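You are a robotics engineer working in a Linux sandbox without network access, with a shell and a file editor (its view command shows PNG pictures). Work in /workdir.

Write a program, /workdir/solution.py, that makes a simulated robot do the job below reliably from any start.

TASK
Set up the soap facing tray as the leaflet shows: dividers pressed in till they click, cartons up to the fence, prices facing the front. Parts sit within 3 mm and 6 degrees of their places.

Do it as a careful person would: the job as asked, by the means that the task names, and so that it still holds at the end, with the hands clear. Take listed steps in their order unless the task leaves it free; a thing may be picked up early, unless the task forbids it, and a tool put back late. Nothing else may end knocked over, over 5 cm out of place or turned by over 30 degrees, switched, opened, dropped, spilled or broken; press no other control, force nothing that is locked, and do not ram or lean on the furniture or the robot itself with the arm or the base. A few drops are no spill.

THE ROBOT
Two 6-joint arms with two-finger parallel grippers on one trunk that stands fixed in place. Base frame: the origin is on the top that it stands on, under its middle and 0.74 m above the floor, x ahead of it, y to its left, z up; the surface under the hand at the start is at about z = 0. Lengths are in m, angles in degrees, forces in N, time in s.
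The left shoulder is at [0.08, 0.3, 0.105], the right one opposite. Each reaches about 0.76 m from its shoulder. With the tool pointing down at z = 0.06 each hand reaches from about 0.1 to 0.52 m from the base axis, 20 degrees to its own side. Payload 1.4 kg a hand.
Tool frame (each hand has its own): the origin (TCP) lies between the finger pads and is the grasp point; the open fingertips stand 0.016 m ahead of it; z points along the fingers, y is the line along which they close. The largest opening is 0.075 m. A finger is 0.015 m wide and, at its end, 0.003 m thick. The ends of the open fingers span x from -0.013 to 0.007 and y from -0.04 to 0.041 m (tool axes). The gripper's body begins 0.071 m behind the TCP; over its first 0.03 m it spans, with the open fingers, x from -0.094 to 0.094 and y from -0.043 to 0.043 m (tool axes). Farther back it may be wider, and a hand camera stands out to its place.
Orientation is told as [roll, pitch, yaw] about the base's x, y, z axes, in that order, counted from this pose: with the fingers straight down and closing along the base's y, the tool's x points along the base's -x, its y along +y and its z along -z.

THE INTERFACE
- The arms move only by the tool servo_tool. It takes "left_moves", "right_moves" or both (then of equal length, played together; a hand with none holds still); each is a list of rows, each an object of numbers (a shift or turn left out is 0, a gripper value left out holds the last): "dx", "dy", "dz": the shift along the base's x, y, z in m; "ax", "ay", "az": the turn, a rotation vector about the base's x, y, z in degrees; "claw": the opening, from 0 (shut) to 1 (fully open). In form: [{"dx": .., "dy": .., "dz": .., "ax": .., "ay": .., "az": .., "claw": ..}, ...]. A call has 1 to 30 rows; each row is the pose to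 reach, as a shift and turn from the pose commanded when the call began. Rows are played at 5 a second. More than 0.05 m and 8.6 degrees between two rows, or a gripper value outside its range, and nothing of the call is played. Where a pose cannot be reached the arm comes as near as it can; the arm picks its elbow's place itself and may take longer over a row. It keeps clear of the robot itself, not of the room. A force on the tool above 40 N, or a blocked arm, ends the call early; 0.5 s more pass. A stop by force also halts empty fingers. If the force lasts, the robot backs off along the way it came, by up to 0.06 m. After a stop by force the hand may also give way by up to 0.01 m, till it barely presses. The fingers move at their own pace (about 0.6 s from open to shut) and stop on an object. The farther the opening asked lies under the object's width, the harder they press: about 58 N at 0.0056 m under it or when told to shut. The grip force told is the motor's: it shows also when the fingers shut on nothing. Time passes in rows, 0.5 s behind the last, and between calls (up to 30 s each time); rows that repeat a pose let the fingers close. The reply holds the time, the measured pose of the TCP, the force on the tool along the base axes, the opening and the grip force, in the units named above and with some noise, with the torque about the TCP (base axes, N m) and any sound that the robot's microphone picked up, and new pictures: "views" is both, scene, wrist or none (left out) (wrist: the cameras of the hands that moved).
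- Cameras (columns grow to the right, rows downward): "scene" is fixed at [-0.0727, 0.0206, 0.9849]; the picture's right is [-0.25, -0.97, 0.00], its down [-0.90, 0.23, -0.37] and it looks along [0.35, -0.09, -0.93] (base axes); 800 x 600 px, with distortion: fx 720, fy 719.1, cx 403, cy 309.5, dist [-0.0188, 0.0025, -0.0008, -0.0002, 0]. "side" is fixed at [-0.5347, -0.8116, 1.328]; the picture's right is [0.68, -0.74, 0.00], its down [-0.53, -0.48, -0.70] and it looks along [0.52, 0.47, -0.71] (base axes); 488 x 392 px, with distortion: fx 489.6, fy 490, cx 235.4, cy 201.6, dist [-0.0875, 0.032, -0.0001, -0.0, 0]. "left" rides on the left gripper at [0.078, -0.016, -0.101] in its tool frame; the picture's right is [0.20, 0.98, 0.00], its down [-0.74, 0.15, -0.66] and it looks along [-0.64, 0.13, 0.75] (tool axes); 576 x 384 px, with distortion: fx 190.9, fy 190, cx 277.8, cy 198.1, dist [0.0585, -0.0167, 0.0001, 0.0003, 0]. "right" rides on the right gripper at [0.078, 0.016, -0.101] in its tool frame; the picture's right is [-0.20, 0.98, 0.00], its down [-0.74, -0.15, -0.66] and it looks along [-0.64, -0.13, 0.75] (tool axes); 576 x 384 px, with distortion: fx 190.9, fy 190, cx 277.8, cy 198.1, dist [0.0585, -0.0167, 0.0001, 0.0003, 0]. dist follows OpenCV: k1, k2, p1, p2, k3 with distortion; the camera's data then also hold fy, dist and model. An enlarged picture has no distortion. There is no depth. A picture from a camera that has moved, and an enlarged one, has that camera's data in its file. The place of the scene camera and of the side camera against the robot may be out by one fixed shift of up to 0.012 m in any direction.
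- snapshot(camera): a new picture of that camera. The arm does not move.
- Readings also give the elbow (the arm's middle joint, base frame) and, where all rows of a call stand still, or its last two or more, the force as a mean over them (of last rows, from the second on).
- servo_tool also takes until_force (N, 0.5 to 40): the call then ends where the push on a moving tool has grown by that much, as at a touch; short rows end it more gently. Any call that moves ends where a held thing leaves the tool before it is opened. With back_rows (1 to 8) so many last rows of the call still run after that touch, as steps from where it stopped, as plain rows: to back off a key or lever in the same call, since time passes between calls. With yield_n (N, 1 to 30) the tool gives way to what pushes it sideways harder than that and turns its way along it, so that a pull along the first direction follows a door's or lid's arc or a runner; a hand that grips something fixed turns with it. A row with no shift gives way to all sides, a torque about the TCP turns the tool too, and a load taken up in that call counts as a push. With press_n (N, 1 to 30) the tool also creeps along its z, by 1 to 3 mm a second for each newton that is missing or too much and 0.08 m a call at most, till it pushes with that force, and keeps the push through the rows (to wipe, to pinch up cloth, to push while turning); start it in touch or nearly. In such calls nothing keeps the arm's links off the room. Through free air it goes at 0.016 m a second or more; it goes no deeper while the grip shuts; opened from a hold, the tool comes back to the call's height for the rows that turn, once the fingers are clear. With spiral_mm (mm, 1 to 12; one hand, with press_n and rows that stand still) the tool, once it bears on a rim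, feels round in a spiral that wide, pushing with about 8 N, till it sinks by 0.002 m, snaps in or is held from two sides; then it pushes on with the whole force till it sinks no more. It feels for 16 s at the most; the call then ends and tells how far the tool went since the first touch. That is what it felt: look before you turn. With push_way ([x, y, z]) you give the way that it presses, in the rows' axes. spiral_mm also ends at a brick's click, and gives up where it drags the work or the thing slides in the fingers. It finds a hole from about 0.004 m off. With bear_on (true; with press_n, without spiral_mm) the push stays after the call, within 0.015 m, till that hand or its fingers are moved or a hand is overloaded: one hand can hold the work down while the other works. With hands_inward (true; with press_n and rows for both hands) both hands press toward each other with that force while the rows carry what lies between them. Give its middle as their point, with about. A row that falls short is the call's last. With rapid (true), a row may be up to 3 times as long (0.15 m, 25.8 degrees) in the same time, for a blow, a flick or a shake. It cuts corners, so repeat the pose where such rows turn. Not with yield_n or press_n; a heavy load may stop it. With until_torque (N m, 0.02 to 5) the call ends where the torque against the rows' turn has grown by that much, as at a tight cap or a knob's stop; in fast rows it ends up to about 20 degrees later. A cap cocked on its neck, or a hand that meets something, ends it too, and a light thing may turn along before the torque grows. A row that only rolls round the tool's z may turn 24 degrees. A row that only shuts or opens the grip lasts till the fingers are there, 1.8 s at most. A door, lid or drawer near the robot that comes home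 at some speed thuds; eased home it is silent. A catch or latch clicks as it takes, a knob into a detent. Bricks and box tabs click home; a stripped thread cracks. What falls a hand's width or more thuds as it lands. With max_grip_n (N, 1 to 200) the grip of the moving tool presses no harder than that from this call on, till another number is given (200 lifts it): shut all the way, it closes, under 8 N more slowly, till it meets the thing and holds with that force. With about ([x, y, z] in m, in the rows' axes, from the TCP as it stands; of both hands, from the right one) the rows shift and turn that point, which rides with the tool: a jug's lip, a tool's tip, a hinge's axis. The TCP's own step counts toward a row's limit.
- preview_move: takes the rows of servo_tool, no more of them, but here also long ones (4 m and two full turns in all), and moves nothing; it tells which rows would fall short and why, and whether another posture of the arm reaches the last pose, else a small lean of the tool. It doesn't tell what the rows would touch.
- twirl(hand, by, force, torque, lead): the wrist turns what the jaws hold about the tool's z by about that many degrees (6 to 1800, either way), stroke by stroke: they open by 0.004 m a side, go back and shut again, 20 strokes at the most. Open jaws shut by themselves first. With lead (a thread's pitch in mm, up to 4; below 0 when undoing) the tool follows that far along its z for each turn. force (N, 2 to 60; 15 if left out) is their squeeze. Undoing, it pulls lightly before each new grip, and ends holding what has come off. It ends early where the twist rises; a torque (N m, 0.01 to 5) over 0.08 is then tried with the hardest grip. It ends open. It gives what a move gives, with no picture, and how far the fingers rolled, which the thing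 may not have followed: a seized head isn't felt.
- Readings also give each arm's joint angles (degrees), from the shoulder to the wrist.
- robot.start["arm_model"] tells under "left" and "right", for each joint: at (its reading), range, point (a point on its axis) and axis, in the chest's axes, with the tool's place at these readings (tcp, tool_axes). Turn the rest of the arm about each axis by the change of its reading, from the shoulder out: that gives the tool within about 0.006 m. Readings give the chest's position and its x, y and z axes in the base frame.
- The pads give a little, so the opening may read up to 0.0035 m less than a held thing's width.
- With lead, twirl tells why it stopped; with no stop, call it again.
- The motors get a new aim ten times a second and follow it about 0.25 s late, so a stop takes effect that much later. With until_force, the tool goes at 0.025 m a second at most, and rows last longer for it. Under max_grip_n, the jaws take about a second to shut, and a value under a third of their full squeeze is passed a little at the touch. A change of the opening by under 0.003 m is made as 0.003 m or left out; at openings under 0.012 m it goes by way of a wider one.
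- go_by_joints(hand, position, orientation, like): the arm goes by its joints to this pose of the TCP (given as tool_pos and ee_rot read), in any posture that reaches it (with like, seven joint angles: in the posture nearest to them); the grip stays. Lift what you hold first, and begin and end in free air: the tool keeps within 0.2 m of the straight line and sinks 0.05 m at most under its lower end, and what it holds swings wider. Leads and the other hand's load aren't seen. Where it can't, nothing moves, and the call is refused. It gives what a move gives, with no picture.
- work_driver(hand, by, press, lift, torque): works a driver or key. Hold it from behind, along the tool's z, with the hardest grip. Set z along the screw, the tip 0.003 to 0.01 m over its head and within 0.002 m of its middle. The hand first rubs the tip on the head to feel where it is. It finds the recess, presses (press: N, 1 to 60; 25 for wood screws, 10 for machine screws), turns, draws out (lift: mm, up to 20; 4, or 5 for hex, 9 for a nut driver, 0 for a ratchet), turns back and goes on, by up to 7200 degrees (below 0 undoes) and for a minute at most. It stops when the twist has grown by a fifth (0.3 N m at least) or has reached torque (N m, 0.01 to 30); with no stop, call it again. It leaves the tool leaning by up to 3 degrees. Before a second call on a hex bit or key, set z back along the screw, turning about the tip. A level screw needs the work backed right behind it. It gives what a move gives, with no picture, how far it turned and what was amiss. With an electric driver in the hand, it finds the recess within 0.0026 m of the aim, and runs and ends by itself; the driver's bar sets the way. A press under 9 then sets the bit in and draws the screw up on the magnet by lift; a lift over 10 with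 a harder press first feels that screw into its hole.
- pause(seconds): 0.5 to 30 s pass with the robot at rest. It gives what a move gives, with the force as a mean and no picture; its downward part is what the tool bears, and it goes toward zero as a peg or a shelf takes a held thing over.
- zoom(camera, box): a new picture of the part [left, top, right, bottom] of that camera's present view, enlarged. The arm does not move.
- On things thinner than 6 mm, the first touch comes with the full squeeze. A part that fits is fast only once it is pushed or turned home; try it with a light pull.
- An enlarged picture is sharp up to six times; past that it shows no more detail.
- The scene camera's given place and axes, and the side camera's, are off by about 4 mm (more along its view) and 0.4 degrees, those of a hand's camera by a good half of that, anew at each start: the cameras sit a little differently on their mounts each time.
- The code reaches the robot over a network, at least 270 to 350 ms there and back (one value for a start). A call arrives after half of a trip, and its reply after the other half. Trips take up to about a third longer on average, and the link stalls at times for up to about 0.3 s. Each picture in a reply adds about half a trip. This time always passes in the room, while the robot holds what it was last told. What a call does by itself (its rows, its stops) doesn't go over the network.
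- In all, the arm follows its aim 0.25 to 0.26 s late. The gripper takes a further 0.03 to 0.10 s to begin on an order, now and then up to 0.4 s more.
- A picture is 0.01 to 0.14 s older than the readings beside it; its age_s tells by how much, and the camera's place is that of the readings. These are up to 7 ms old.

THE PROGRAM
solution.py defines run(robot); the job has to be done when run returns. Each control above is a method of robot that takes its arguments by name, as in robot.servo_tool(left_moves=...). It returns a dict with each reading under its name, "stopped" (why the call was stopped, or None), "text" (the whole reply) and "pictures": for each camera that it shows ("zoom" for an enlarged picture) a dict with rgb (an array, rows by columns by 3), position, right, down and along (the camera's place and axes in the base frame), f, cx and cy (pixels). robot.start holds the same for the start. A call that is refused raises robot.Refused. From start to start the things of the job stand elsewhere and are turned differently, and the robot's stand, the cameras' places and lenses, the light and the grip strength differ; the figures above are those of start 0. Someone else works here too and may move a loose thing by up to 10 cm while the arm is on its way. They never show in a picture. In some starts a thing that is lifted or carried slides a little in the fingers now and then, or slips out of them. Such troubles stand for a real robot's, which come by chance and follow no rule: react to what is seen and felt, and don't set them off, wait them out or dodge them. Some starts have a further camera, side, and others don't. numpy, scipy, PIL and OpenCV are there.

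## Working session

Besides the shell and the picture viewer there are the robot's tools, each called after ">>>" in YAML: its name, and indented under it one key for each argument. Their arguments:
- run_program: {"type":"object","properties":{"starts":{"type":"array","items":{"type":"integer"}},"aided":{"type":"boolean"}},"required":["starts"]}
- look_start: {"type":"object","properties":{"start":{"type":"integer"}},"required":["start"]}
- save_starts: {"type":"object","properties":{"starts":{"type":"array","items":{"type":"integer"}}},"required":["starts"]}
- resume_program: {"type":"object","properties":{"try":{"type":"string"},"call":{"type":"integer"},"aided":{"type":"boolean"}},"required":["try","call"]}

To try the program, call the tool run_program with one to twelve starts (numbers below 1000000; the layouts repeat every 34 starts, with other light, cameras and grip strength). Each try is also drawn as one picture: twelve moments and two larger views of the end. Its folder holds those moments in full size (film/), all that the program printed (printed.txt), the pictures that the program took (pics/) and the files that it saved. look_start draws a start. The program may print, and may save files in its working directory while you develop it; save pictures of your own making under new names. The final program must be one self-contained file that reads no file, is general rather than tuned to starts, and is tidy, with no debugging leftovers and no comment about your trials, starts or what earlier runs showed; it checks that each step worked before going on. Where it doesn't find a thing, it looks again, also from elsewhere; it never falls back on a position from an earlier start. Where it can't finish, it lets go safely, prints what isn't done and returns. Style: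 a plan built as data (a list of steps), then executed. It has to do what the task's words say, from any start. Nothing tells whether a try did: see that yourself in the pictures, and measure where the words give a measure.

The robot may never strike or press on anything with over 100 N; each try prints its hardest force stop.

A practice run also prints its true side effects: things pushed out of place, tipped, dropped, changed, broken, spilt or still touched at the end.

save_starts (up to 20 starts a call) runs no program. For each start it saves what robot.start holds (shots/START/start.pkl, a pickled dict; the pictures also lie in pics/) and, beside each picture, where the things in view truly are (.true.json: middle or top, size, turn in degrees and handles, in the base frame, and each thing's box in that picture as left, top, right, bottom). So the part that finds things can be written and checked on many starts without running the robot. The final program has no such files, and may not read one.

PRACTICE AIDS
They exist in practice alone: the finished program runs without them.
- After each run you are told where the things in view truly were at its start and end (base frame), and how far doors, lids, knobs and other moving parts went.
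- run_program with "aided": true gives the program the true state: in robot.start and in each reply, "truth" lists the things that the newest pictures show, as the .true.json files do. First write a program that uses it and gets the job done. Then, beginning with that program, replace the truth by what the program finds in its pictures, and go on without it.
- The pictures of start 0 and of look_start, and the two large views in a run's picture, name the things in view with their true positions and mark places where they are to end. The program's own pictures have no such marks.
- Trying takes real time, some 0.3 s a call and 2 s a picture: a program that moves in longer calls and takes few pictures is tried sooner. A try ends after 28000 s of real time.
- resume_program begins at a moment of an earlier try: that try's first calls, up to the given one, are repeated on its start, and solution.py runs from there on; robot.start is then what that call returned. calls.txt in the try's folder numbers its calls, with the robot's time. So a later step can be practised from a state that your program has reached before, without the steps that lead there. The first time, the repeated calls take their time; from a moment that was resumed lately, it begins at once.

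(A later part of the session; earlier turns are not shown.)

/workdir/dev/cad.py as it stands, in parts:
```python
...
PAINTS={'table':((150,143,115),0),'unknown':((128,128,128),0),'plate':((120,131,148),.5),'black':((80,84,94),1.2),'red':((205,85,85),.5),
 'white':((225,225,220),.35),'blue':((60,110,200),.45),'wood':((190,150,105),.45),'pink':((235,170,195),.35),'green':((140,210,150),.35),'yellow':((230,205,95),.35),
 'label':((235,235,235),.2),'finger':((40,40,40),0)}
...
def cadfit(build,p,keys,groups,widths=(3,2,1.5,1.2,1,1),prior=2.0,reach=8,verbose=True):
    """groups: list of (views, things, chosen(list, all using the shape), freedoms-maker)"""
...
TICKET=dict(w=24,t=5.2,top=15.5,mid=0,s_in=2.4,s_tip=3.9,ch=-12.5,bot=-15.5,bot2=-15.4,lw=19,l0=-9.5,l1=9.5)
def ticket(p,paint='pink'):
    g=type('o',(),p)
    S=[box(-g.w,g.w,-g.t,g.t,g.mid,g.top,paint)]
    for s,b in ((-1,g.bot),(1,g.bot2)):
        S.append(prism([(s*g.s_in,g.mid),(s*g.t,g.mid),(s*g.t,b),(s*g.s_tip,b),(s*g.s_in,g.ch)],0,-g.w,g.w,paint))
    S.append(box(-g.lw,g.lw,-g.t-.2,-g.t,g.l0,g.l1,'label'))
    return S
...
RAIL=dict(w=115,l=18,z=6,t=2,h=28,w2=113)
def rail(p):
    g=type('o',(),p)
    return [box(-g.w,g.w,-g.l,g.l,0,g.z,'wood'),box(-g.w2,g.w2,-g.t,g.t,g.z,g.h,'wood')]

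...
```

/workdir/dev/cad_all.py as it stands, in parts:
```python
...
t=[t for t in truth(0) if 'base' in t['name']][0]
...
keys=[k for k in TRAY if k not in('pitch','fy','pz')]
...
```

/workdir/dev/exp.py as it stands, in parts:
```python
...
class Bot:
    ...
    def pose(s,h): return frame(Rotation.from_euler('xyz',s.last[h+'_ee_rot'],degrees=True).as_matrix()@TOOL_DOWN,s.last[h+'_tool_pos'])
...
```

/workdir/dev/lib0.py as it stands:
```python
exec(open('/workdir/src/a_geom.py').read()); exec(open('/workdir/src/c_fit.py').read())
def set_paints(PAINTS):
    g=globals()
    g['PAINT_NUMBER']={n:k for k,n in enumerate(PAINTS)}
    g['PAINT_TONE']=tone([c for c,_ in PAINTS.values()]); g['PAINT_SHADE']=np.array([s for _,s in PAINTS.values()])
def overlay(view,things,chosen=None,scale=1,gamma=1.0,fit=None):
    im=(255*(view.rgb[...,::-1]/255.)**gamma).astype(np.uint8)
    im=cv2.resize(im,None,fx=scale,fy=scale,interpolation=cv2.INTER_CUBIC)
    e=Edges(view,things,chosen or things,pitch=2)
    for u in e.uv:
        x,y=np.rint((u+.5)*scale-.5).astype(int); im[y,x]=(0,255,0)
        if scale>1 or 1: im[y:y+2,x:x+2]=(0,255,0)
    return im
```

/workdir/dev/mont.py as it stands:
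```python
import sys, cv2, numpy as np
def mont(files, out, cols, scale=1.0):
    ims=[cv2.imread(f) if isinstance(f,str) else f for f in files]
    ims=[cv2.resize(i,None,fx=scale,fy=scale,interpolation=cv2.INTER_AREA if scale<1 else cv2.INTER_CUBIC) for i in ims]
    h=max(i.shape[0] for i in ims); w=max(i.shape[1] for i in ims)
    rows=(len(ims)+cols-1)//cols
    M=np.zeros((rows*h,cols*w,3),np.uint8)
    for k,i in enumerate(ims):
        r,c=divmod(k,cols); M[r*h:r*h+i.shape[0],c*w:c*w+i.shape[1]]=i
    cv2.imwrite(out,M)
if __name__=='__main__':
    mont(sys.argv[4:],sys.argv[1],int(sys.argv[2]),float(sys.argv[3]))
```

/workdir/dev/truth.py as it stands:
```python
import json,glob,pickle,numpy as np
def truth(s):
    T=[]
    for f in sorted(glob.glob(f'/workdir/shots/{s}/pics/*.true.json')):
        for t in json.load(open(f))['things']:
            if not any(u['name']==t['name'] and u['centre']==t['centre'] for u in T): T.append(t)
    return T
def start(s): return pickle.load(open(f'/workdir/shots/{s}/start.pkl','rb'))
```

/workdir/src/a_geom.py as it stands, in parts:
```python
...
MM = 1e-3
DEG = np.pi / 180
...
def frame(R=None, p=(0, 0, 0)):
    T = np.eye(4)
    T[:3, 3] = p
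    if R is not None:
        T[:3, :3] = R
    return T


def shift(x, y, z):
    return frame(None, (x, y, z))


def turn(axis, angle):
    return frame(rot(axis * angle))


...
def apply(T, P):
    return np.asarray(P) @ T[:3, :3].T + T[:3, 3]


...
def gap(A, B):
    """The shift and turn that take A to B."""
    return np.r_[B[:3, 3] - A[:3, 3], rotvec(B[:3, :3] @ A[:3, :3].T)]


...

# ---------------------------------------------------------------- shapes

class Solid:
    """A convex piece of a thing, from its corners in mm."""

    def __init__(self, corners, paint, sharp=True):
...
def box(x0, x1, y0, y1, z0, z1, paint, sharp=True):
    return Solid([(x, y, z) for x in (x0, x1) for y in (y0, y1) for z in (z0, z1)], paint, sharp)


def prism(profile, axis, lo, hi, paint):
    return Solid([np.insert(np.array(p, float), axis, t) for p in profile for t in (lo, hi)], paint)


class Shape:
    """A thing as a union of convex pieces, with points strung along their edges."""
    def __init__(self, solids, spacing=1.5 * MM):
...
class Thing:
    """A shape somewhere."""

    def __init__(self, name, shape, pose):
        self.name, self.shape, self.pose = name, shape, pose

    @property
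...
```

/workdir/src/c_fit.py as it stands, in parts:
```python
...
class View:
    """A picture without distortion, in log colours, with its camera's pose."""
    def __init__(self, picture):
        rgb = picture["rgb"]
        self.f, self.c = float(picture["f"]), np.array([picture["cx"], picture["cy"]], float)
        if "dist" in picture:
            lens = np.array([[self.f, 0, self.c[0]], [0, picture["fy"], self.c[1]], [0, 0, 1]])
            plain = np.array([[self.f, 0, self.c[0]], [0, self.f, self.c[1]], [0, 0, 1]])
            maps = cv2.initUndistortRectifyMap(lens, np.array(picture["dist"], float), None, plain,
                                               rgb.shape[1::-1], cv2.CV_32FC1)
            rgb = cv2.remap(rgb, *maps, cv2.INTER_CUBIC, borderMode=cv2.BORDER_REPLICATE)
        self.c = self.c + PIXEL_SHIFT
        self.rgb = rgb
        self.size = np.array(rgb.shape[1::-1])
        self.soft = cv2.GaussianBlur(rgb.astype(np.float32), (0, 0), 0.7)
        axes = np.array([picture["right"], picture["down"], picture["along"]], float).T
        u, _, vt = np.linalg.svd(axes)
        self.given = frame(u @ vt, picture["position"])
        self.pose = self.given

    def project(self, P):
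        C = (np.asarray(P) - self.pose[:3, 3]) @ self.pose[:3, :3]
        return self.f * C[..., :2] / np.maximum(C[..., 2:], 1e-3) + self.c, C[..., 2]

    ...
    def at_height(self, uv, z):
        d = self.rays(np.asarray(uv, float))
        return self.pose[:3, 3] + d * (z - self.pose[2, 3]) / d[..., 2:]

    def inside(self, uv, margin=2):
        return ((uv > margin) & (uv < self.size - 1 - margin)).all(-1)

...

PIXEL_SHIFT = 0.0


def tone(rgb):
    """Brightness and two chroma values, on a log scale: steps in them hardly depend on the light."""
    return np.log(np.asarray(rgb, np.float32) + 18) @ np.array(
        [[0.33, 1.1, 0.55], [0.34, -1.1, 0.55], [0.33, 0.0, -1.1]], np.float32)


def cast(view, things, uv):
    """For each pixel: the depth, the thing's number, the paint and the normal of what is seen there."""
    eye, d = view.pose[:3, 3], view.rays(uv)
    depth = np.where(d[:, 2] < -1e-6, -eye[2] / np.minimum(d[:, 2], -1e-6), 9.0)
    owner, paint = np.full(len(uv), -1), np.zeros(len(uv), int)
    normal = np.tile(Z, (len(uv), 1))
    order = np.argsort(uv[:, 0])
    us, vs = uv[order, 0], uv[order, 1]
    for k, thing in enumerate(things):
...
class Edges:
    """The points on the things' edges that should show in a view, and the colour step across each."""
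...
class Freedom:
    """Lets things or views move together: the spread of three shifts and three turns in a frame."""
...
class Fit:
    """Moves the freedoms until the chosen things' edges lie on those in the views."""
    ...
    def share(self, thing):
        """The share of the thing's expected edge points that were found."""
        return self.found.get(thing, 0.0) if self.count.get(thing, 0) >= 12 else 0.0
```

View /workdir/v/a.png

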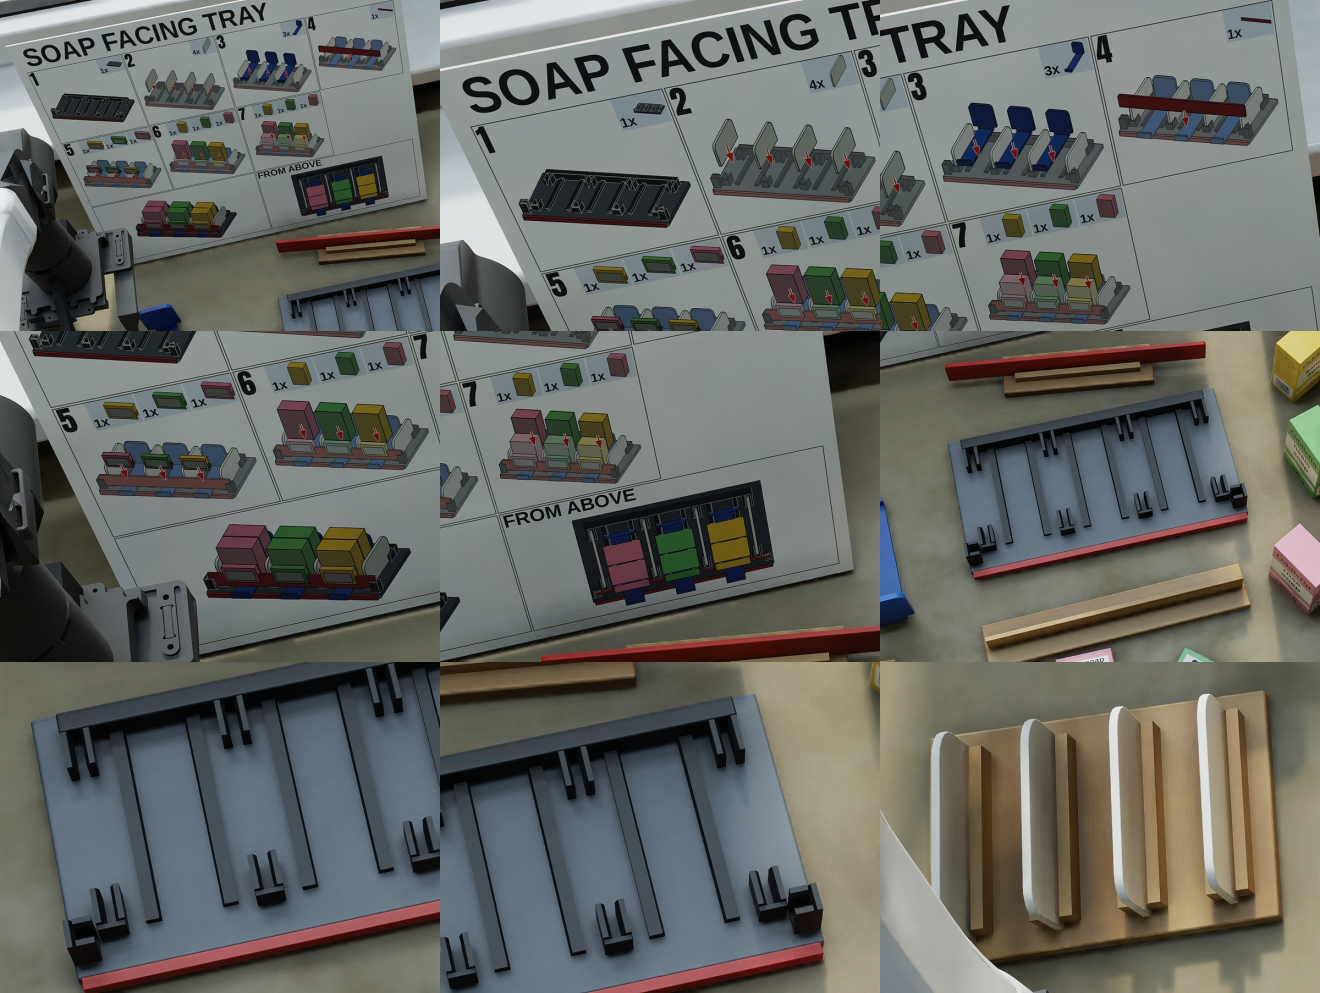

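```bash
cd /workdir; python dev/mont.py v/a.png 5 0.4 $(for s in 1 2 3 5 6 7 8 9 12 13 14 15 16 17 18 19 20 21 22 23; do ls shots/$s/pics/*scene.png; done)
```

```text
(no output)
```

View /workdir/v/a.png

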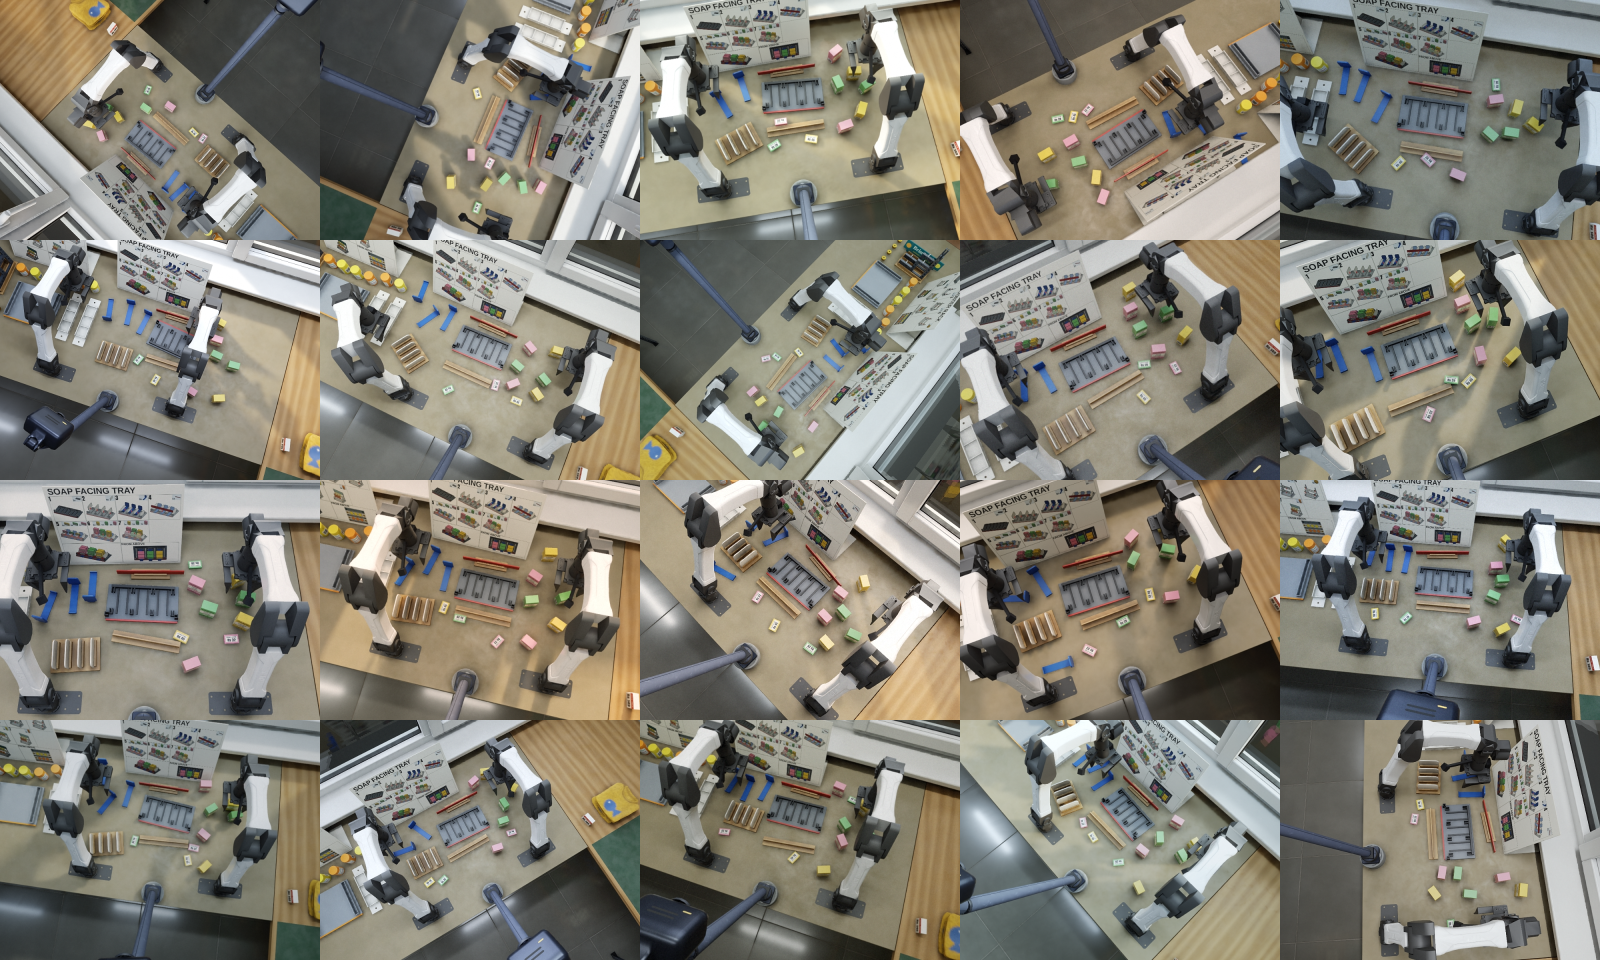

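```bash
cd /workdir; cat dev/cad_all.py | head -60; python - <<'E'
import sys; sys.path.insert(0,'dev')
from truth import *
for s in (1,4,7):
  print(s,[(t['name'][:8],t['yaw'],t['tilt']) for t in truth(s)])
st=start(0); print(st.keys()); print({k:(v if k!='rgb' else v.shape) for k,v in st['pictures']['scene'].items()})
E
```

```text
import sys,time; sys.path.insert(0,'/workdir/dev')
from cad import *; from lg import *; from mont import mont; from truth import *
set_paints(PAINTS)
groups=[]; scenes={}
for s in (4,11,7,10):
    P=pics(f'005_start{s}'); t=[t for t in truth(s) if 'base' in t['name']][0]
    V=[View(p) for p in P]; scenes[s]=V
    th=Thing('tray',Shape(tray(TRAY)),shift(*t['centre'][:2],0)@turn(Z,t['yaw']*DEG))
    F=Freedom(V,th.pose,[.01,.01,.01,.002,.002,.01])
    f=Fit(V[1:2],[th],[th],[F],reach=45,tries=20)
    groups.append((V[2:5],[th],[th],lambda V=V,th=th:[Freedom(V,th.pose,[.01,.01,.01,.002,.002,.01])]))
t=[t for t in truth(0) if 'base' in t['name']][0]
for k,p in enumerate(pics('004_start0')[3::2]+pics('006_start0')[4:8]+pics('006_start0')[-1:]):
    v=View(p); th=Thing('tray',Shape(tray(TRAY)),shift(*t['centre'][:2],0)@turn(Z,t['yaw']*DEG))
    v.pose=moved(v.pose,[-.006,0,-.007,-.01,-.04,-.033])
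    F=Freedom([v],v.pose@shift(0,0,.15),[.005,.005,.005,.015,.015,.015])
    f=Fit([v],[th],[th],[F],reach=int(v.f/14),tries=60)
    if f.share(th)>.55: groups.append(([v],[th],[th],lambda v=v:[Freedom([v],v.pose,[.01,.01,.01,.05,.05,.05])]))
keys=[k for k in TRAY if k not in('pitch','fy','pz')]
p=cadfit(tray,TRAY,keys,groups,widths=(6,5,4,4,3,3,2,2,1.5,1.5,1.2,1.2,1,1,1,1),reach=12,verbose=False)
mont([overlay(groups[g][0][0],groups[g][1],gamma=.6,scale=1.39) for g in (11,12,13,0)],'v/a.png',2)
pickle.dump(scenes,open('v/scenes.pkl','wb'))

def nearest_view(V,P): 
    return sorted([v for v in V[1:] if v.inside(v.project(P)[0],60)],key=lambda v:-v.f)[:1]
def flat(th,sp=.004,a=.03): return lambda:[Freedom([th],frame(None,th.place),[sp,sp,0,0,0,a])]
out=[]
def do(build,par,name,pose,fixed,extra=[],skip=lambda s,t:False,init=(.002,.02),key=None):
    groups=list(extra)
    for s,V in scenes.items():
        for t in [t for t in truth(s) if name in t['name'] and not skip(s,t)]:
            th=Thing(name,Shape(build(par)),pose(t)); vs=nearest_view(V,th.place)
            if not vs: continue
            f=Fit(vs,[th],[th],flat(th,*init)(),reach=25,tries=20)
            if f.share(th)>.1: groups.append((vs,[th],[th],flat(th)))
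    print(name,len(groups))
    p=cadfit(build,par,[k for k in par if k not in fixed],groups,widths=(12,10,8,6,5,4,4,3,3,2,2,1.5,1.5,1.2,1.2,1,1),reach=24,verbose=False,prior=4)
    for g in (groups[0],groups[-1]): out.append(overlay(g[0][0],g[1],gamma=.8))
base=lambda t:shift(*t['centre'][:2],0)@turn(Z,t['yaw']*DEG)
do(sled,SLED,'sled',base,('y1',))
first=lambda s,t:t is not None and t['centre']!=[u for u in truth(s) if 'divider' in u['name']][0]['centre']
do(rack,RACK,'divider',lambda t:base(t)@shift(.06,0,0),('z',),skip=first)
do(stand,STAND,'fence',base,('z',))
mont(out,'v/b.png',3,.66)
1 [('facing t', -86.0, 0), ('pull sle', -79.0, 0), ('pull sle', 85.0, 0), ('pull sle', -84.0, 0), ('front fe', -90.0, 0), ('pink pri', -171.0, 90), ('pink soa', -82.0, 0), ('pink soa', -116.0, 0), ('green pr', -159.0, 90), ('green so', -65.0, 0), ('green so', -82.0, 0), ('yellow p', 87.0, 90), ('yellow s', -106.0, 0), ('yellow s', -65.0, 0), ('lane div', -90.0, 0), ('lane div', -90.0, 0)]
4 [('facing t', -91.0, 0), ('pull sle', -118.0, 0), ('pull sle', -94.0, 0), ('pull sle', -98.0, 0), ('front fe', -92.0, 0), ('pink pri', -122.0, 90), ('pink soa', -94.0, 0), ('pink soa', -155.0, 0), ('green pr', -5.0, 90), ('green so', -80.0, 0), ('green so', -90.0, 0), ('yellow p', 15.0, 90), ('yellow s', 33.0, 0), ('yellow s', -49.0, 0), ('lane div', -71.0, 0), ('lane div', -71.0, 0)]
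7 [('facing t', 83.0, 0), ('pull sle', 102.0, 0), ('pull sle', -83.0, 0), ('pull sle', -97.0, 0), ('front fe', -90.0, 0), ('pink pri', 11.0, 90), ('pink soa', -105.0, 0), ('pink soa', -91.0, 0), ('green pr', 160.0, 90), ('green so', -88.0, 0), ('green so', -97.0, 0), ('yellow p', 168.0, 90), ('yellow s', -70.0, 0), ('yellow s', -102.0, 0), ('lane div', -89.0, 0), ('lane div', -89.0, 0)]
dict_keys(['stopped', 'text', 'time_s', 'left_tool_pos', 'left_ee_rot', 'left_contact_force', 'left_torque', 'left_gripper_width', 'left_grip_force', 'left_joint angles', 'left_elbow', 'right_tool_pos', 'right_ee_rot', 'right_contact_force', 'right_torque', 'right_gripper_width', 'right_grip_force', 'right_joint angles', 'right_elbow', 'chest position', 'chest axes', 'pictures', 'arm_model'])
{'position': array([-0.0727,  0.0206,  0.9849]), 'right': array([-0.2508, -0.968 ,  0.    ]), 'down': array([-0.9006,  0.2333, -0.3667]), 'along': array([ 0.355 , -0.092 , -0.9303]), 'f': 720.0, 'cx': 403.0, 'cy': 309.5, 'fy': 719.1, 'dist': array([-0.0188,  0.0025, -0.0008, -0.0002,  0.    ]), 'model': 'radial', 'age_s': 0.108, 'rgb': (600, 800, 3)}
```

```bash
cd /workdir; cat > dev/cad2.py <<'E'
import sys,time; sys.path.insert(0,'/workdir/dev')
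from cad import *; from lg import *; from mont import mont; from truth import *
set_paints(PAINTS)
scenes=pickle.load(open('v/scenes.pkl','rb'))
def nearest_view(V,P): 
    return sorted([v for v in V[1:] if v.inside(v.project(P)[0],60)],key=lambda v:-v.f)[:1]
def flat(th,sp=.004,a=.03): return lambda:[Freedom([th],frame(None,th.place),[sp,sp,0,0,0,a])]
out=[]
for col in ('pink','green','yellow'):
    groups=[]
    for s,V in scenes.items():
        for t in [t for t in truth(s) if t['name']==col+' price ticket' and t['centre'][2]<.007]:
            th=Thing(col,Shape(ticket(TICKET,col)),shift(*t['centre'][:2],.0052)@turn(Z,t['yaw']*DEG)@turn(X,-90*DEG)); vs=nearest_view(V,th.place)
            f=Fit(vs,[th],[th],flat(th,.002,.02)(),reach=25,tries=20)
            groups.append((vs,[th],[th],flat(th)))
    p=cadfit(lambda p:ticket(p,col),TICKET,[k for k in TICKET if k not in ('t','bot2')],groups,widths=(8,6,5,4,4,3,3,2,2,1.5,1.5,1.2,1.2,1,1),reach=16,verbose=False,prior=2)
    g=groups[0]; im=overlay(g[0][0],g[1]); u=g[0][0].project(g[1][0].place)[0].astype(int); out.append(im[max(0,u[1]-150):u[1]+150,max(0,u[0]-150):u[0]+150])
groups=[]
for s,V in scenes.items():
    t=[t for t in truth(s) if 'base' in t['name']][0]; best=None
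    for dx in np.arange(-.15,-.09,.01):
      for dy in (-.02,0,.02):
        for a in (-97,-90,-83):
            th=Thing('rail',Shape(rail(RAIL)),shift(t['centre'][0]+dx,t['centre'][1]+dy,0)@turn(Z,a*DEG))
            f=Fit(V[1:2],[th],[th],flat(th,.006,.06)(),reach=12,tries=5)
            if best is None or f.score>best[0]: best=(f.score,th,f.share(th))
    th=best[1]; print(s,best[2],th.place)
    vs=[v for v in V[2:] if v.inside(v.project(apply(th.pose,[[.1,0,0],[0,0,0],[-.1,0,0]]))[0],10).any()]
    groups.append((vs,[th],[th],flat(th)))
p=cadfit(rail,RAIL,list(RAIL),groups,widths=(12,10,8,6,5,4,4,3,3,2,2,1.5,1.5,1.2,1.2,1,1),reach=24,verbose=False,prior=4)
for g in groups[:3]: out.append(cv2.resize(overlay(g[0][-1],g[1]),None,fx=.5,fy=.5))
mont(out,'v/a.png',3)
E
time python dev/cad2.py
```

```text
w=23.91, top=15.23?, mid=-0.00?, s_in=0.89?, s_tip=3.90?, ch=-12.50?, bot=-14.98?, lw=19.97, l0=-9.60?, l1=9.34?
w=23.91, top=9.82?, mid=3.16?, s_in=0.00?, s_tip=1.20?, ch=-13.14?, bot=-19.86?, lw=19.99, l0=-14.93?, l1=4.06?
w=24.14, top=14.28?, mid=0.00?, s_in=1.03?, s_tip=0.61?, ch=-12.76?, bot=-16.63?, lw=20.01, l0=-10.76?, l1=8.26?
4 0.9736842105263158 [ 2.56997785e-01 -9.90291522e-03 -5.65123136e-12]
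11 0.5090180360721442 [ 2.51338753e-01  1.07962929e-01 -8.83388330e-12]
7 0.362555720653789 [ 2.56176521e-01 -2.01565088e-01  2.91740052e-13]
10 0.2566943674976916 [ 2.70251887e-01 -1.09544321e-02 -5.65291538e-12]
w=114.29, l=19.99, z=10.46, t=5.38, h=28.95?, w2=109.48?
real	0m8.425s
user	0m9.746s
sys	0m0.790s
```

View /workdir/v/a.png

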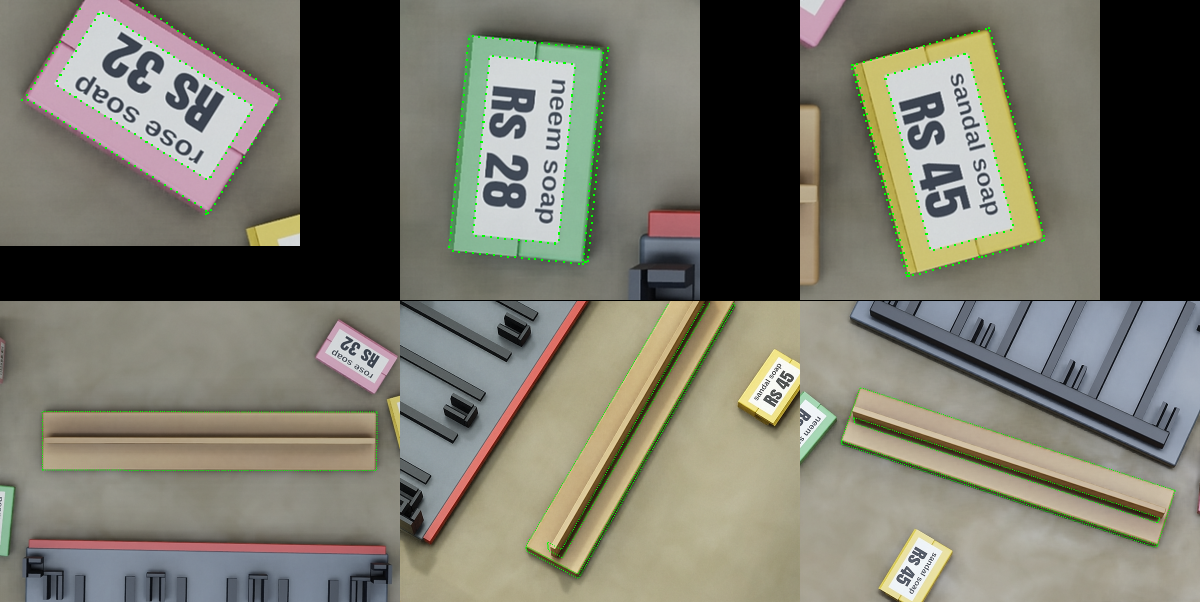

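```bash
cd /workdir; cat > dev/cad3.py <<'E'
exec(open('dev/cad2.py').read().split("for col in")[0])
for h in (30,35,40):
  R=dict(w=114.5,l=20,z=10,t=2,h=h,w2=114.4); groups=[]
  for s,V in scenes.items():
    t=[t for t in truth(s) if 'base' in t['name']][0]; best=None
    for dx in np.arange(-.14,-.1,.01):
        for a in (-97,-90,-83):
            th=Thing('rail',Shape(rail(R)),shift(t['centre'][0]+dx,t['centre'][1],0)@turn(Z,a*DEG))
            f=Fit(V[1:2],[th],[th],flat(th,.01,.06)(),reach=20,tries=8)
            if best is None or f.score>best[0]: best=(f.score,th,f.share(th))
    th=best[1]; print(s,round(best[2],2),end=' ')
    vs=[v for v in V[2:] if v.inside(v.project(apply(th.pose,[[.1,0,0],[0,0,0],[-.1,0,0]]))[0],10).any()]
    groups.append((vs,[th],[th],flat(th)))
  p=cadfit(rail,R,list(R),groups,widths=(5,4,4,3,3,2,2,1.5,1.5,1.2,1.2,1,1),reach=12,verbose=False,prior=4)
E
python dev/cad3.py
```

```text
4 0.43 11 0.76 7 0.77 10 0.42 w=114.60, l=19.86, z=10.57, t=5.31, h=48.53?, w2=109.38
4 0.42 11 0.26 7 0.67 10 0.3 w=114.73, l=19.86, z=9.21, t=5.23, h=46.34?, w2=109.55
4 0.42 11 0.65 7 0.63 10 0.31 w=114.58, l=19.83, z=10.91, t=5.33, h=48.89?, w2=109.32
```

```bash
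cd /workdir; python - <<'E'
import sys; sys.path.insert(0,'dev')
from cad import *; from mont import mont; import pickle
scenes=pickle.load(open('v/scenes.pkl','rb'))
out=[]
for s,P in ((11,[.251,.108+.11,.02]),(11,[.251,.108-.11,.02]),(7,[.256,-.2-.11,.02]),(7,[.256,-.2+.11,.02])):
    V=scenes[s]; v=sorted([v for v in V[1:] if v.inside(v.project(P)[0],20)],key=lambda v:-v.f)[0]
    u=v.project(P)[0]; r=int(v.f*.04); im=cv2.getRectSubPix(v.rgb[...,::-1].copy(),(2*r,2*r),tuple(u)); out.append(cv2.resize(im,(350,350),interpolation=cv2.INTER_CUBIC))
mont(out,'v/a.png',4)
E
```

```text
(no output)
```

View /workdir/v/a.png

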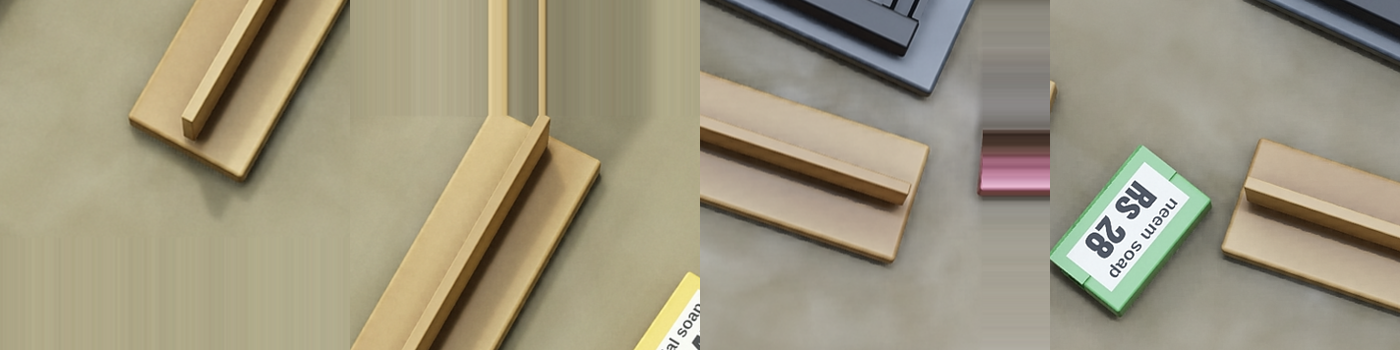

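```bash
cd /workdir; cat > dev/cad3.py <<'E'
exec(open('dev/cad2.py').read().split("for col in")[0])
R=dict(w=114.6,l=19.9,z=10,t=2,h=35,w2=110)
out=[]
for s,P in ((11,[.251,.108]),(7,[.256,-.2016])):
    V=scenes[s]; best=None
    for a in (-97,-93,-90,-87,-83):
        th=Thing('rail',Shape(rail(R)[:1]),shift(*P,0)@turn(Z,a*DEG)); f=Fit(V[1:2],[th],[th],flat(th,.005,.04)(),reach=12,tries=8)
        if best is None or f.score>best[0]: best=(f.score,th)
    th=best[1]
    for e in (-1,1):
        Q=apply(th.pose,[e*.11,0,.02]); v=sorted([v for v in V[1:] if v.inside(v.project(Q)[0],20)],key=lambda v:-v.f)[0]
        Fit([v],[th],[th],flat(th,.002,.01)(),reach=8)
        u=v.project(Q)[0]; r=int(v.f*.02); im=cv2.resize(cv2.getRectSubPix(v.rgb[...,::-1].copy(),(2*r,2*r),tuple(u)),(350,350),interpolation=cv2.INTER_CUBIC)
        for z in (10,20,30,40):
            for y in (-2,2):
                w=(v.project(apply(th.pose,[e*.11,y*MM,z*MM]))[0]-u)*175/r+175; cv2.circle(im,tuple(w.astype(int)),2,(0,0,255),-1)
        out.append(im)
mont(out,'v/a.png',4)
E
python dev/cad3.py
```

```text
(no output)
```

View /workdir/v/a.png

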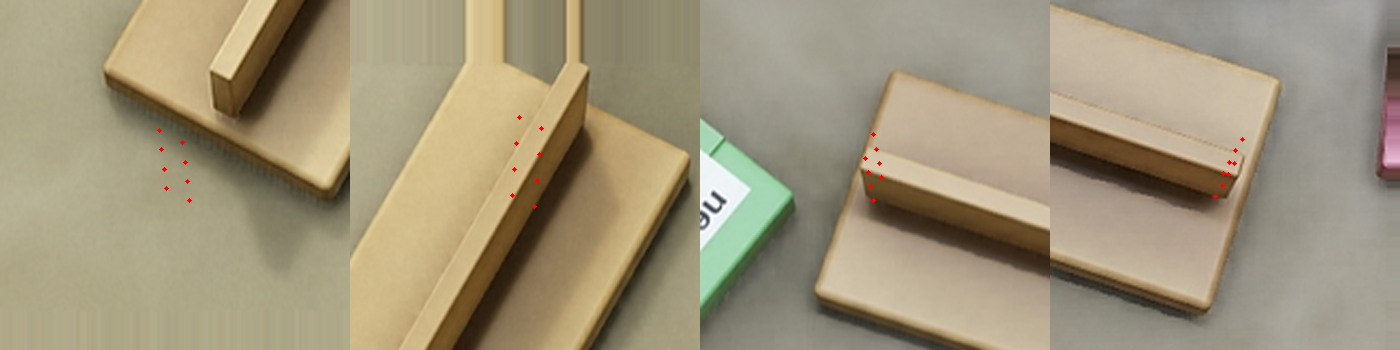

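```bash
cd /workdir; cat > src/b_models.py <<'E'

# ---------------------------------------------------------------- the kit (mm)

# Each paint's colour, and how much darker it looks on an upright face.
PAINTS = {
    "table": ((150, 143, 115), 0), "unknown": ((128, 128, 128), 0), "finger": ((40, 40, 40), 0),
    "plate": ((120, 131, 148), 0.5), "black": ((80, 84, 94), 1.2), "wood": ((190, 155, 110), 0.45),
    "red": ((205, 85, 85), 0.5), "blue": ((60, 110, 200), 0.45), "white": ((225, 225, 220), 0.35),
    "pink": ((235, 170, 195), 0.35), "green": ((140, 210, 150), 0.35), "yellow": ((230, 205, 95), 0.35),
    "label": ((235, 235, 235), 0.2)}
PAINT_NUMBER = {name: k for k, name in enumerate(PAINTS)}
PAINT_TONE = tone([colour for colour, _ in PAINTS.values()])
PAINT_SHADE = np.array([shade for _, shade in PAINTS.values()])

LANES = {"pink": -70, "green": 0, "yellow": 70}
SOCKETS = (-105, -35, 35, 105)
FENCE_Y = -49.4
SIDES = (-1, 1)


def rounded(half, z0, z1, r):
    """The outline of a plate with round upper corners."""
    arc = np.linspace(0, np.pi / 2, 5)
    return [(s * (half - r + r * np.cos(t)), z1 - r + r * np.sin(t)) for s in SIDES for t in arc] + [(-half, z0), (half, z0)]


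def cheek(middle, side, top):
    """The section of one wall of a slot, with its lead-in."""
    return [(middle + side * a, z) for a, z in ((2.4, 10), (2.4, top - 2.4), (3.85, top), (6.4, top), (6.4, 10))]


def tray_shape():
    solids = [box(-124.6, 124.6, -61.7, 67.1, 0, 10, "plate"), box(-122.9, 122.9, -67.2, -61.7, 1, 9.6, "red"),
              box(-111.85, 111.85, 51.05, 60.3, 10, 24.1, "black")]
    solids += [box(x + s * 13.75, x + s * 20.65, -43.4, 51.05, 10, 14.05, "black") for x in LANES.values() for s in SIDES]
    for x in SOCKETS:
        solids += [prism(cheek(x, s, 24.1), 1, *span, "black") for s in SIDES for span in ((32.75, 51.05), (-43.9, -27.4))]
        solids.append(box(x - 6.4, x + 6.4, -46.4, -44.2, 10, 22.05, "black"))
    for s in SIDES:
        solids += [prism(cheek(FENCE_Y, t, 31.9), 0, s * 112.45, s * 120.55, "black") for t in SIDES]
        end_wall = [(s * x, z) for x, z in ((120.55, 10), (120.55, 29.4), (122, 31.9), (124.6, 31.9), (124.6, 10))]
        solids.append(prism(end_wall, 1, FENCE_Y - 6.4, FENCE_Y + 6.4, "black"))
        solids.append(box(s * 112.45, s * 120.55, FENCE_Y - 2.4, FENCE_Y + 2.4, 10, 15, "black"))
    return Shape(solids)


def ticket_shape(paint):
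    legs = [prism([(s * y, z) for y, z in ((2.4, 0), (5.2, 0), (5.2, -15.25), (3.9, -15.25), (2.4, -12.5))], 0, -24, 24, paint)
            for s in SIDES]
    return Shape([box(-24, 24, -5.2, 5.2, 0, 15.25, paint), box(-20, 20, -5.4, -5.2, -9.5, 9.5, "label")] + legs)


RACK_SLOTS = (-60, -20, 20, 60)
SHAPES = {
    "tray": tray_shape(),
    "rack": Shape([box(-80, 80, -55, 55, 0, 10, "wood")]
                  + [box(x + s * 3, x + s * 9.5, -43, 43, 10, 24, "wood") for x in RACK_SLOTS for s in SIDES]),
    "stand": Shape([box(-70, 70, -20, 20, 0, 10, "wood")] + [box(-58, 58, s * 3.5, s * 9.8, 10, 18, "wood") for s in SIDES]),
    "rail": Shape([box(-114.6, 114.6, -19.9, 19.9, 0, 10, "wood"), box(-110, 110, -2, 2, 10, 30, "wood")]),
    "divider": Shape([prism(rounded(46, -23, 23, 14), 0, -2, 2, "white")]),
    "fence": Shape([box(-120, 120, -2, 2, -12.5, 12.5, "red")]),
    "sled": Shape([box(-13, 13, -57, 57, -27, -24, "blue"), box(-13, 13, -57, -54, -24, -16.7, "blue"),
                   box(-13, 13, 52, 57, -24, -19.3, "blue"), prism(rounded(21, -19.3, 27, 7), 1, 52, 57, "blue")]),
    **{f"{paint} ticket": ticket_shape(paint) for paint in LANES},
    **{f"{paint} carton": Shape([box(-25, 25, -15, 15, -36, 36, paint)]) for paint in LANES}}
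E
python - <<'E'
import re
s=open('/workdir/src/c_fit.py').read()
a=s.index('PIXEL_SHIFT = 0.0'); b=s.index('def cast(')
t=s[s.index('def tone('):b]
s=s[:a]+s[b:]
s=s.replace("        self.c = self.c + PIXEL_SHIFT\n","")
open('/workdir/src/c_fit.py','w').write(s)
g=open('/workdir/src/a_geom.py').read()
g=g.replace("# ---------------------------------------------------------------- shapes", t.rstrip()+"\n\n\n# ---------------------------------------------------------------- shapes")
g=g.replace("""    def __init__(self, name, shape, pose):
        self.name, self.shape, self.pose = name, shape, pose
""","""    def __init__(self, name, pose, shape=None):
        self.name, self.pose, self.shape = name, pose, shape or SHAPES[name]
""")
open('/workdir/src/a_geom.py','w').write(g)
E
cat > dev/lib.py <<'E'
import glob,sys,time,pickle,json
sys.path.insert(0,'/workdir/dev')
for _f in sorted(glob.glob('/workdir/src/*.py')): exec(compile(open(_f).read(),_f,'exec'))
from mont import mont
from truth import truth,start
def overlay(view,things,chosen=None,scale=1,gamma=1.0,im=None,col=(0,255,0)):
    if im is None:
        im=(255*(view.rgb[...,::-1]/255.)**gamma).astype(np.uint8)
        im=cv2.resize(im,None,fx=scale,fy=scale,interpolation=cv2.INTER_CUBIC)
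    e=Edges(view,things,chosen or things,pitch=2)
    for u in e.uv:
        x,y=np.rint((u+.5)*scale-.5).astype(int); im[y:y+1+(scale>1),x:x+1+(scale>1)]=col
    return im
def true_things(T):
    out=[]
    for t in T:
        n=t['name']; c=t['centre']; P=shift(*c)@turn(Z,t['yaw']*DEG)
        if 'base' in n: out.append(Thing('tray',shift(c[0],c[1],0)@turn(Z,t['yaw']*DEG)))
        elif 'ticket' in n: out.append(Thing(n.split()[0]+' ticket',P@turn(X,-t['tilt']*DEG)))
        elif 'carton' in n: out.append(Thing(n.split()[0]+' carton',P))
        else: out.append(Thing(n.split()[-1],P))
    return out
E
cat > dev/colstat.py <<'E'
from lib import *
rows={}; cams={}
for s in range(34):
    v=View(start(s)['pictures']['scene']); th=true_things(truth(s))
    d=[t for t in th if t.name=='divider'][0]; th.append(Thing('rack',d.pose@shift(.06,0,-.033)))
    th+= [Thing('divider',d.pose@shift(x,0,0)) for x in (.08,.12)]
    F=Freedom([v],th[0].pose,[.01,.01,.01,.005,.005,.008]); f=Fit([v],th,th,[F],reach=20,tries=20)
    cams[s]=v.pose
    uv=np.stack(np.meshgrid(np.arange(800),np.arange(600)),-1).reshape(-1,2).astype(float)
    dep,own,pa,no=cast(v,th,uv); P=v.at_height(uv,0); T=tone(v.soft).reshape(-1,3)
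    tab=(pa==0)&(P[:,0]>.1)&(P[:,0]<.45)&(np.abs(P[:,1])<.2); ref=np.median(T[tab],0)
    rows.setdefault('ref',[]).append(ref)
    key=(pa*2+(no[:,2]>.7)).reshape(600,800).astype(np.uint8); pure=(cv2.erode(key,np.ones((3,3)))==cv2.dilate(key,np.ones((3,3)))).ravel(); key=key.ravel()
    ok=np.array([f.share(t)>.45 for t in th]+[False])[own]
    for n,k in PAINT_NUMBER.items():
        for up in (0,1):
            m=(key==k*2+up)&pure&ok
            if m.sum()>10: rows.setdefault((n,up),[]).append(np.median(T[m],0)-ref)
    print(s,np.round(gap(v.given,v.pose)*[1e3,1e3,1e3,57,57,57],1),round(f.share(th[0]),2),end=' | ') if s%6==0 else 0
pickle.dump(cams,open('/workdir/v/cams.pkl','wb'))
print()
for k,r in rows.items():
    r=np.array(r); print(k,len(r),np.round(np.median(r,0),2),np.round(np.percentile(r,5,0),2),np.round(np.percentile(r,95,0),2))
E
time python dev/colstat.py
```

```text
0 [-5.1 -2.6 -8.  -0.  -0.6  0. ] 0.91 | 6 [ -2.   -2.5 -14.5  -0.2   0.1   0.1] 0.88 | 12 [ 4.1 -0.9 -6.9  0.6 -0.5  0. ] 0.89 | 18 [  4.2   0.5 -10.1  -0.    0.1  -0.1] 0.89 | 24 [ 0.3 -4.2 -8.4  0.3  0.1  0.1] 0.9 | 30 [ 2.  -3.7 -9.  -0.1  0.1 -0.1] 0.86 | 
ref 34 [5.09 0.03 0.15] [ 4.96 -0.01  0.08] [5.21 0.11 0.27]
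('plate', 1) 34 [-0.03 -0.11 -0.26] [-0.11 -0.14 -0.31] [ 0.05 -0.09 -0.22]
('black', 0) 29 [-1.55 -0.12 -0.29] [-1.76 -0.14 -0.33] [-1.15 -0.06 -0.23]
('black', 1) 34 [-0.37 -0.1  -0.26] [-0.5  -0.13 -0.29] [-0.27 -0.08 -0.22]
('wood', 0) 22 [-1.02  0.25  0.47] [-1.24  0.21  0.4 ] [-0.85  0.31  0.59]
('wood', 1) 34 [-0.23  0.12  0.18] [-0.34  0.09  0.1 ] [-0.13  0.14  0.25]
('red', 0) 29 [-1.17  0.91  0.58] [-1.31  0.73  0.49] [-0.95  1.07  0.64]
('red', 1) 29 [-0.04  0.47  0.09] [-0.14  0.28  0.02] [0.02 0.54 0.14]
('blue', 0) 31 [-1.02 -0.41 -1.03] [-1.18 -0.54 -1.15] [-0.46 -0.09 -0.23]
('blue', 1) 33 [-0.29 -0.47 -0.86] [-0.57 -0.63 -1.09] [-0.14 -0.39 -0.67]
('white', 0) 34 [-0.22  0.01 -0.02] [-0.43 -0.02 -0.09] [0.28 0.04 0.03]
('white', 1) 16 [ 0.36 -0.02 -0.11] [ 0.27 -0.05 -0.16] [ 0.42 -0.01 -0.08]
('pink', 0) 34 [-0.32  0.2   0.04] [-0.4   0.12 -0.04] [-0.13  0.26  0.09]
('pink', 1) 34 [ 0.29  0.14 -0.13] [ 0.2   0.1  -0.17] [ 0.39  0.19 -0.1 ]
('green', 0) 28 [-0.44 -0.16  0.13] [-0.59 -0.23  0.02] [-0.15 -0.08  0.18]
('green', 1) 34 [ 0.12 -0.3  -0.05] [-0.04 -0.38 -0.08] [ 0.21 -0.22  0.01]
('yellow', 0) 30 [-0.35  0.07  0.39] [-0.58  0.03  0.23] [-0.16  0.14  0.58]
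('yellow', 1) 34 [0.19 0.02 0.34] [0.03 0.   0.16] [0.29 0.04 0.54]
('label', 1) 34 [ 0.26 -0.05 -0.16] [ 0.21 -0.07 -0.21] [ 0.35 -0.03 -0.12]
real	0m6.956s
user	0m13.300s
sys	0m0.315s
```

```bash
cd /workdir; python dev/mont.py v/a.png 3 1.0 $(for s in 0 5 7 9 14 17; do ls shots/$s/pics/*side.png; done)
```

```text
(no output)
```

View /workdir/v/a.png

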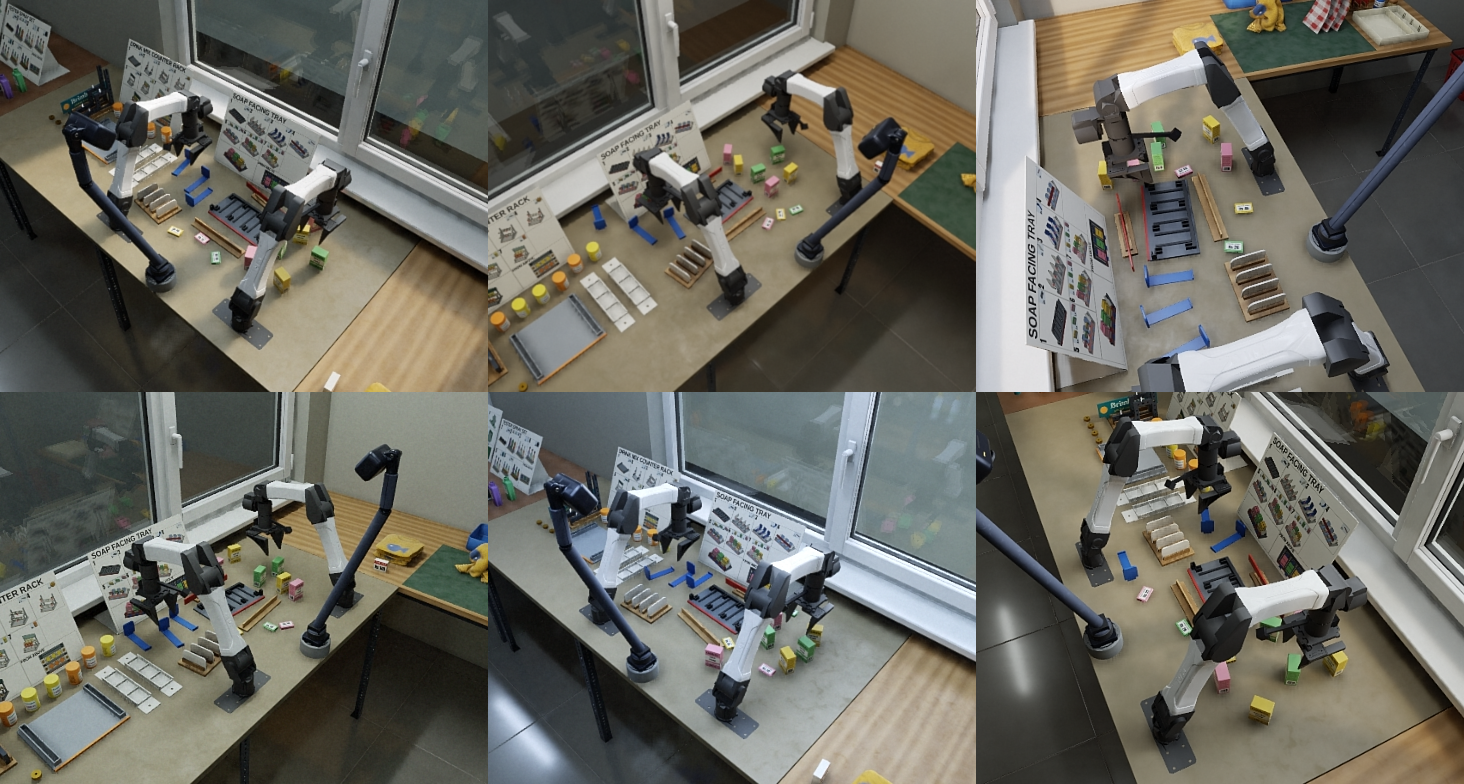

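```bash
cd /workdir; python - <<'E'
import sys; sys.path.insert(0,'dev')
from lib import *
out=[]
for s,b in ((20,(60,110,380,350)),(14,(90,0,490,230))):
    v=View(start(s)['pictures']['scene']); im=cv2.resize(v.rgb[b[1]:b[3],b[0]:b[2],::-1],None,fx=2,fy=2,interpolation=cv2.INTER_CUBIC); out.append(im)
mont(out,'v/a.png',2)
E
```

```text
(no output)
```

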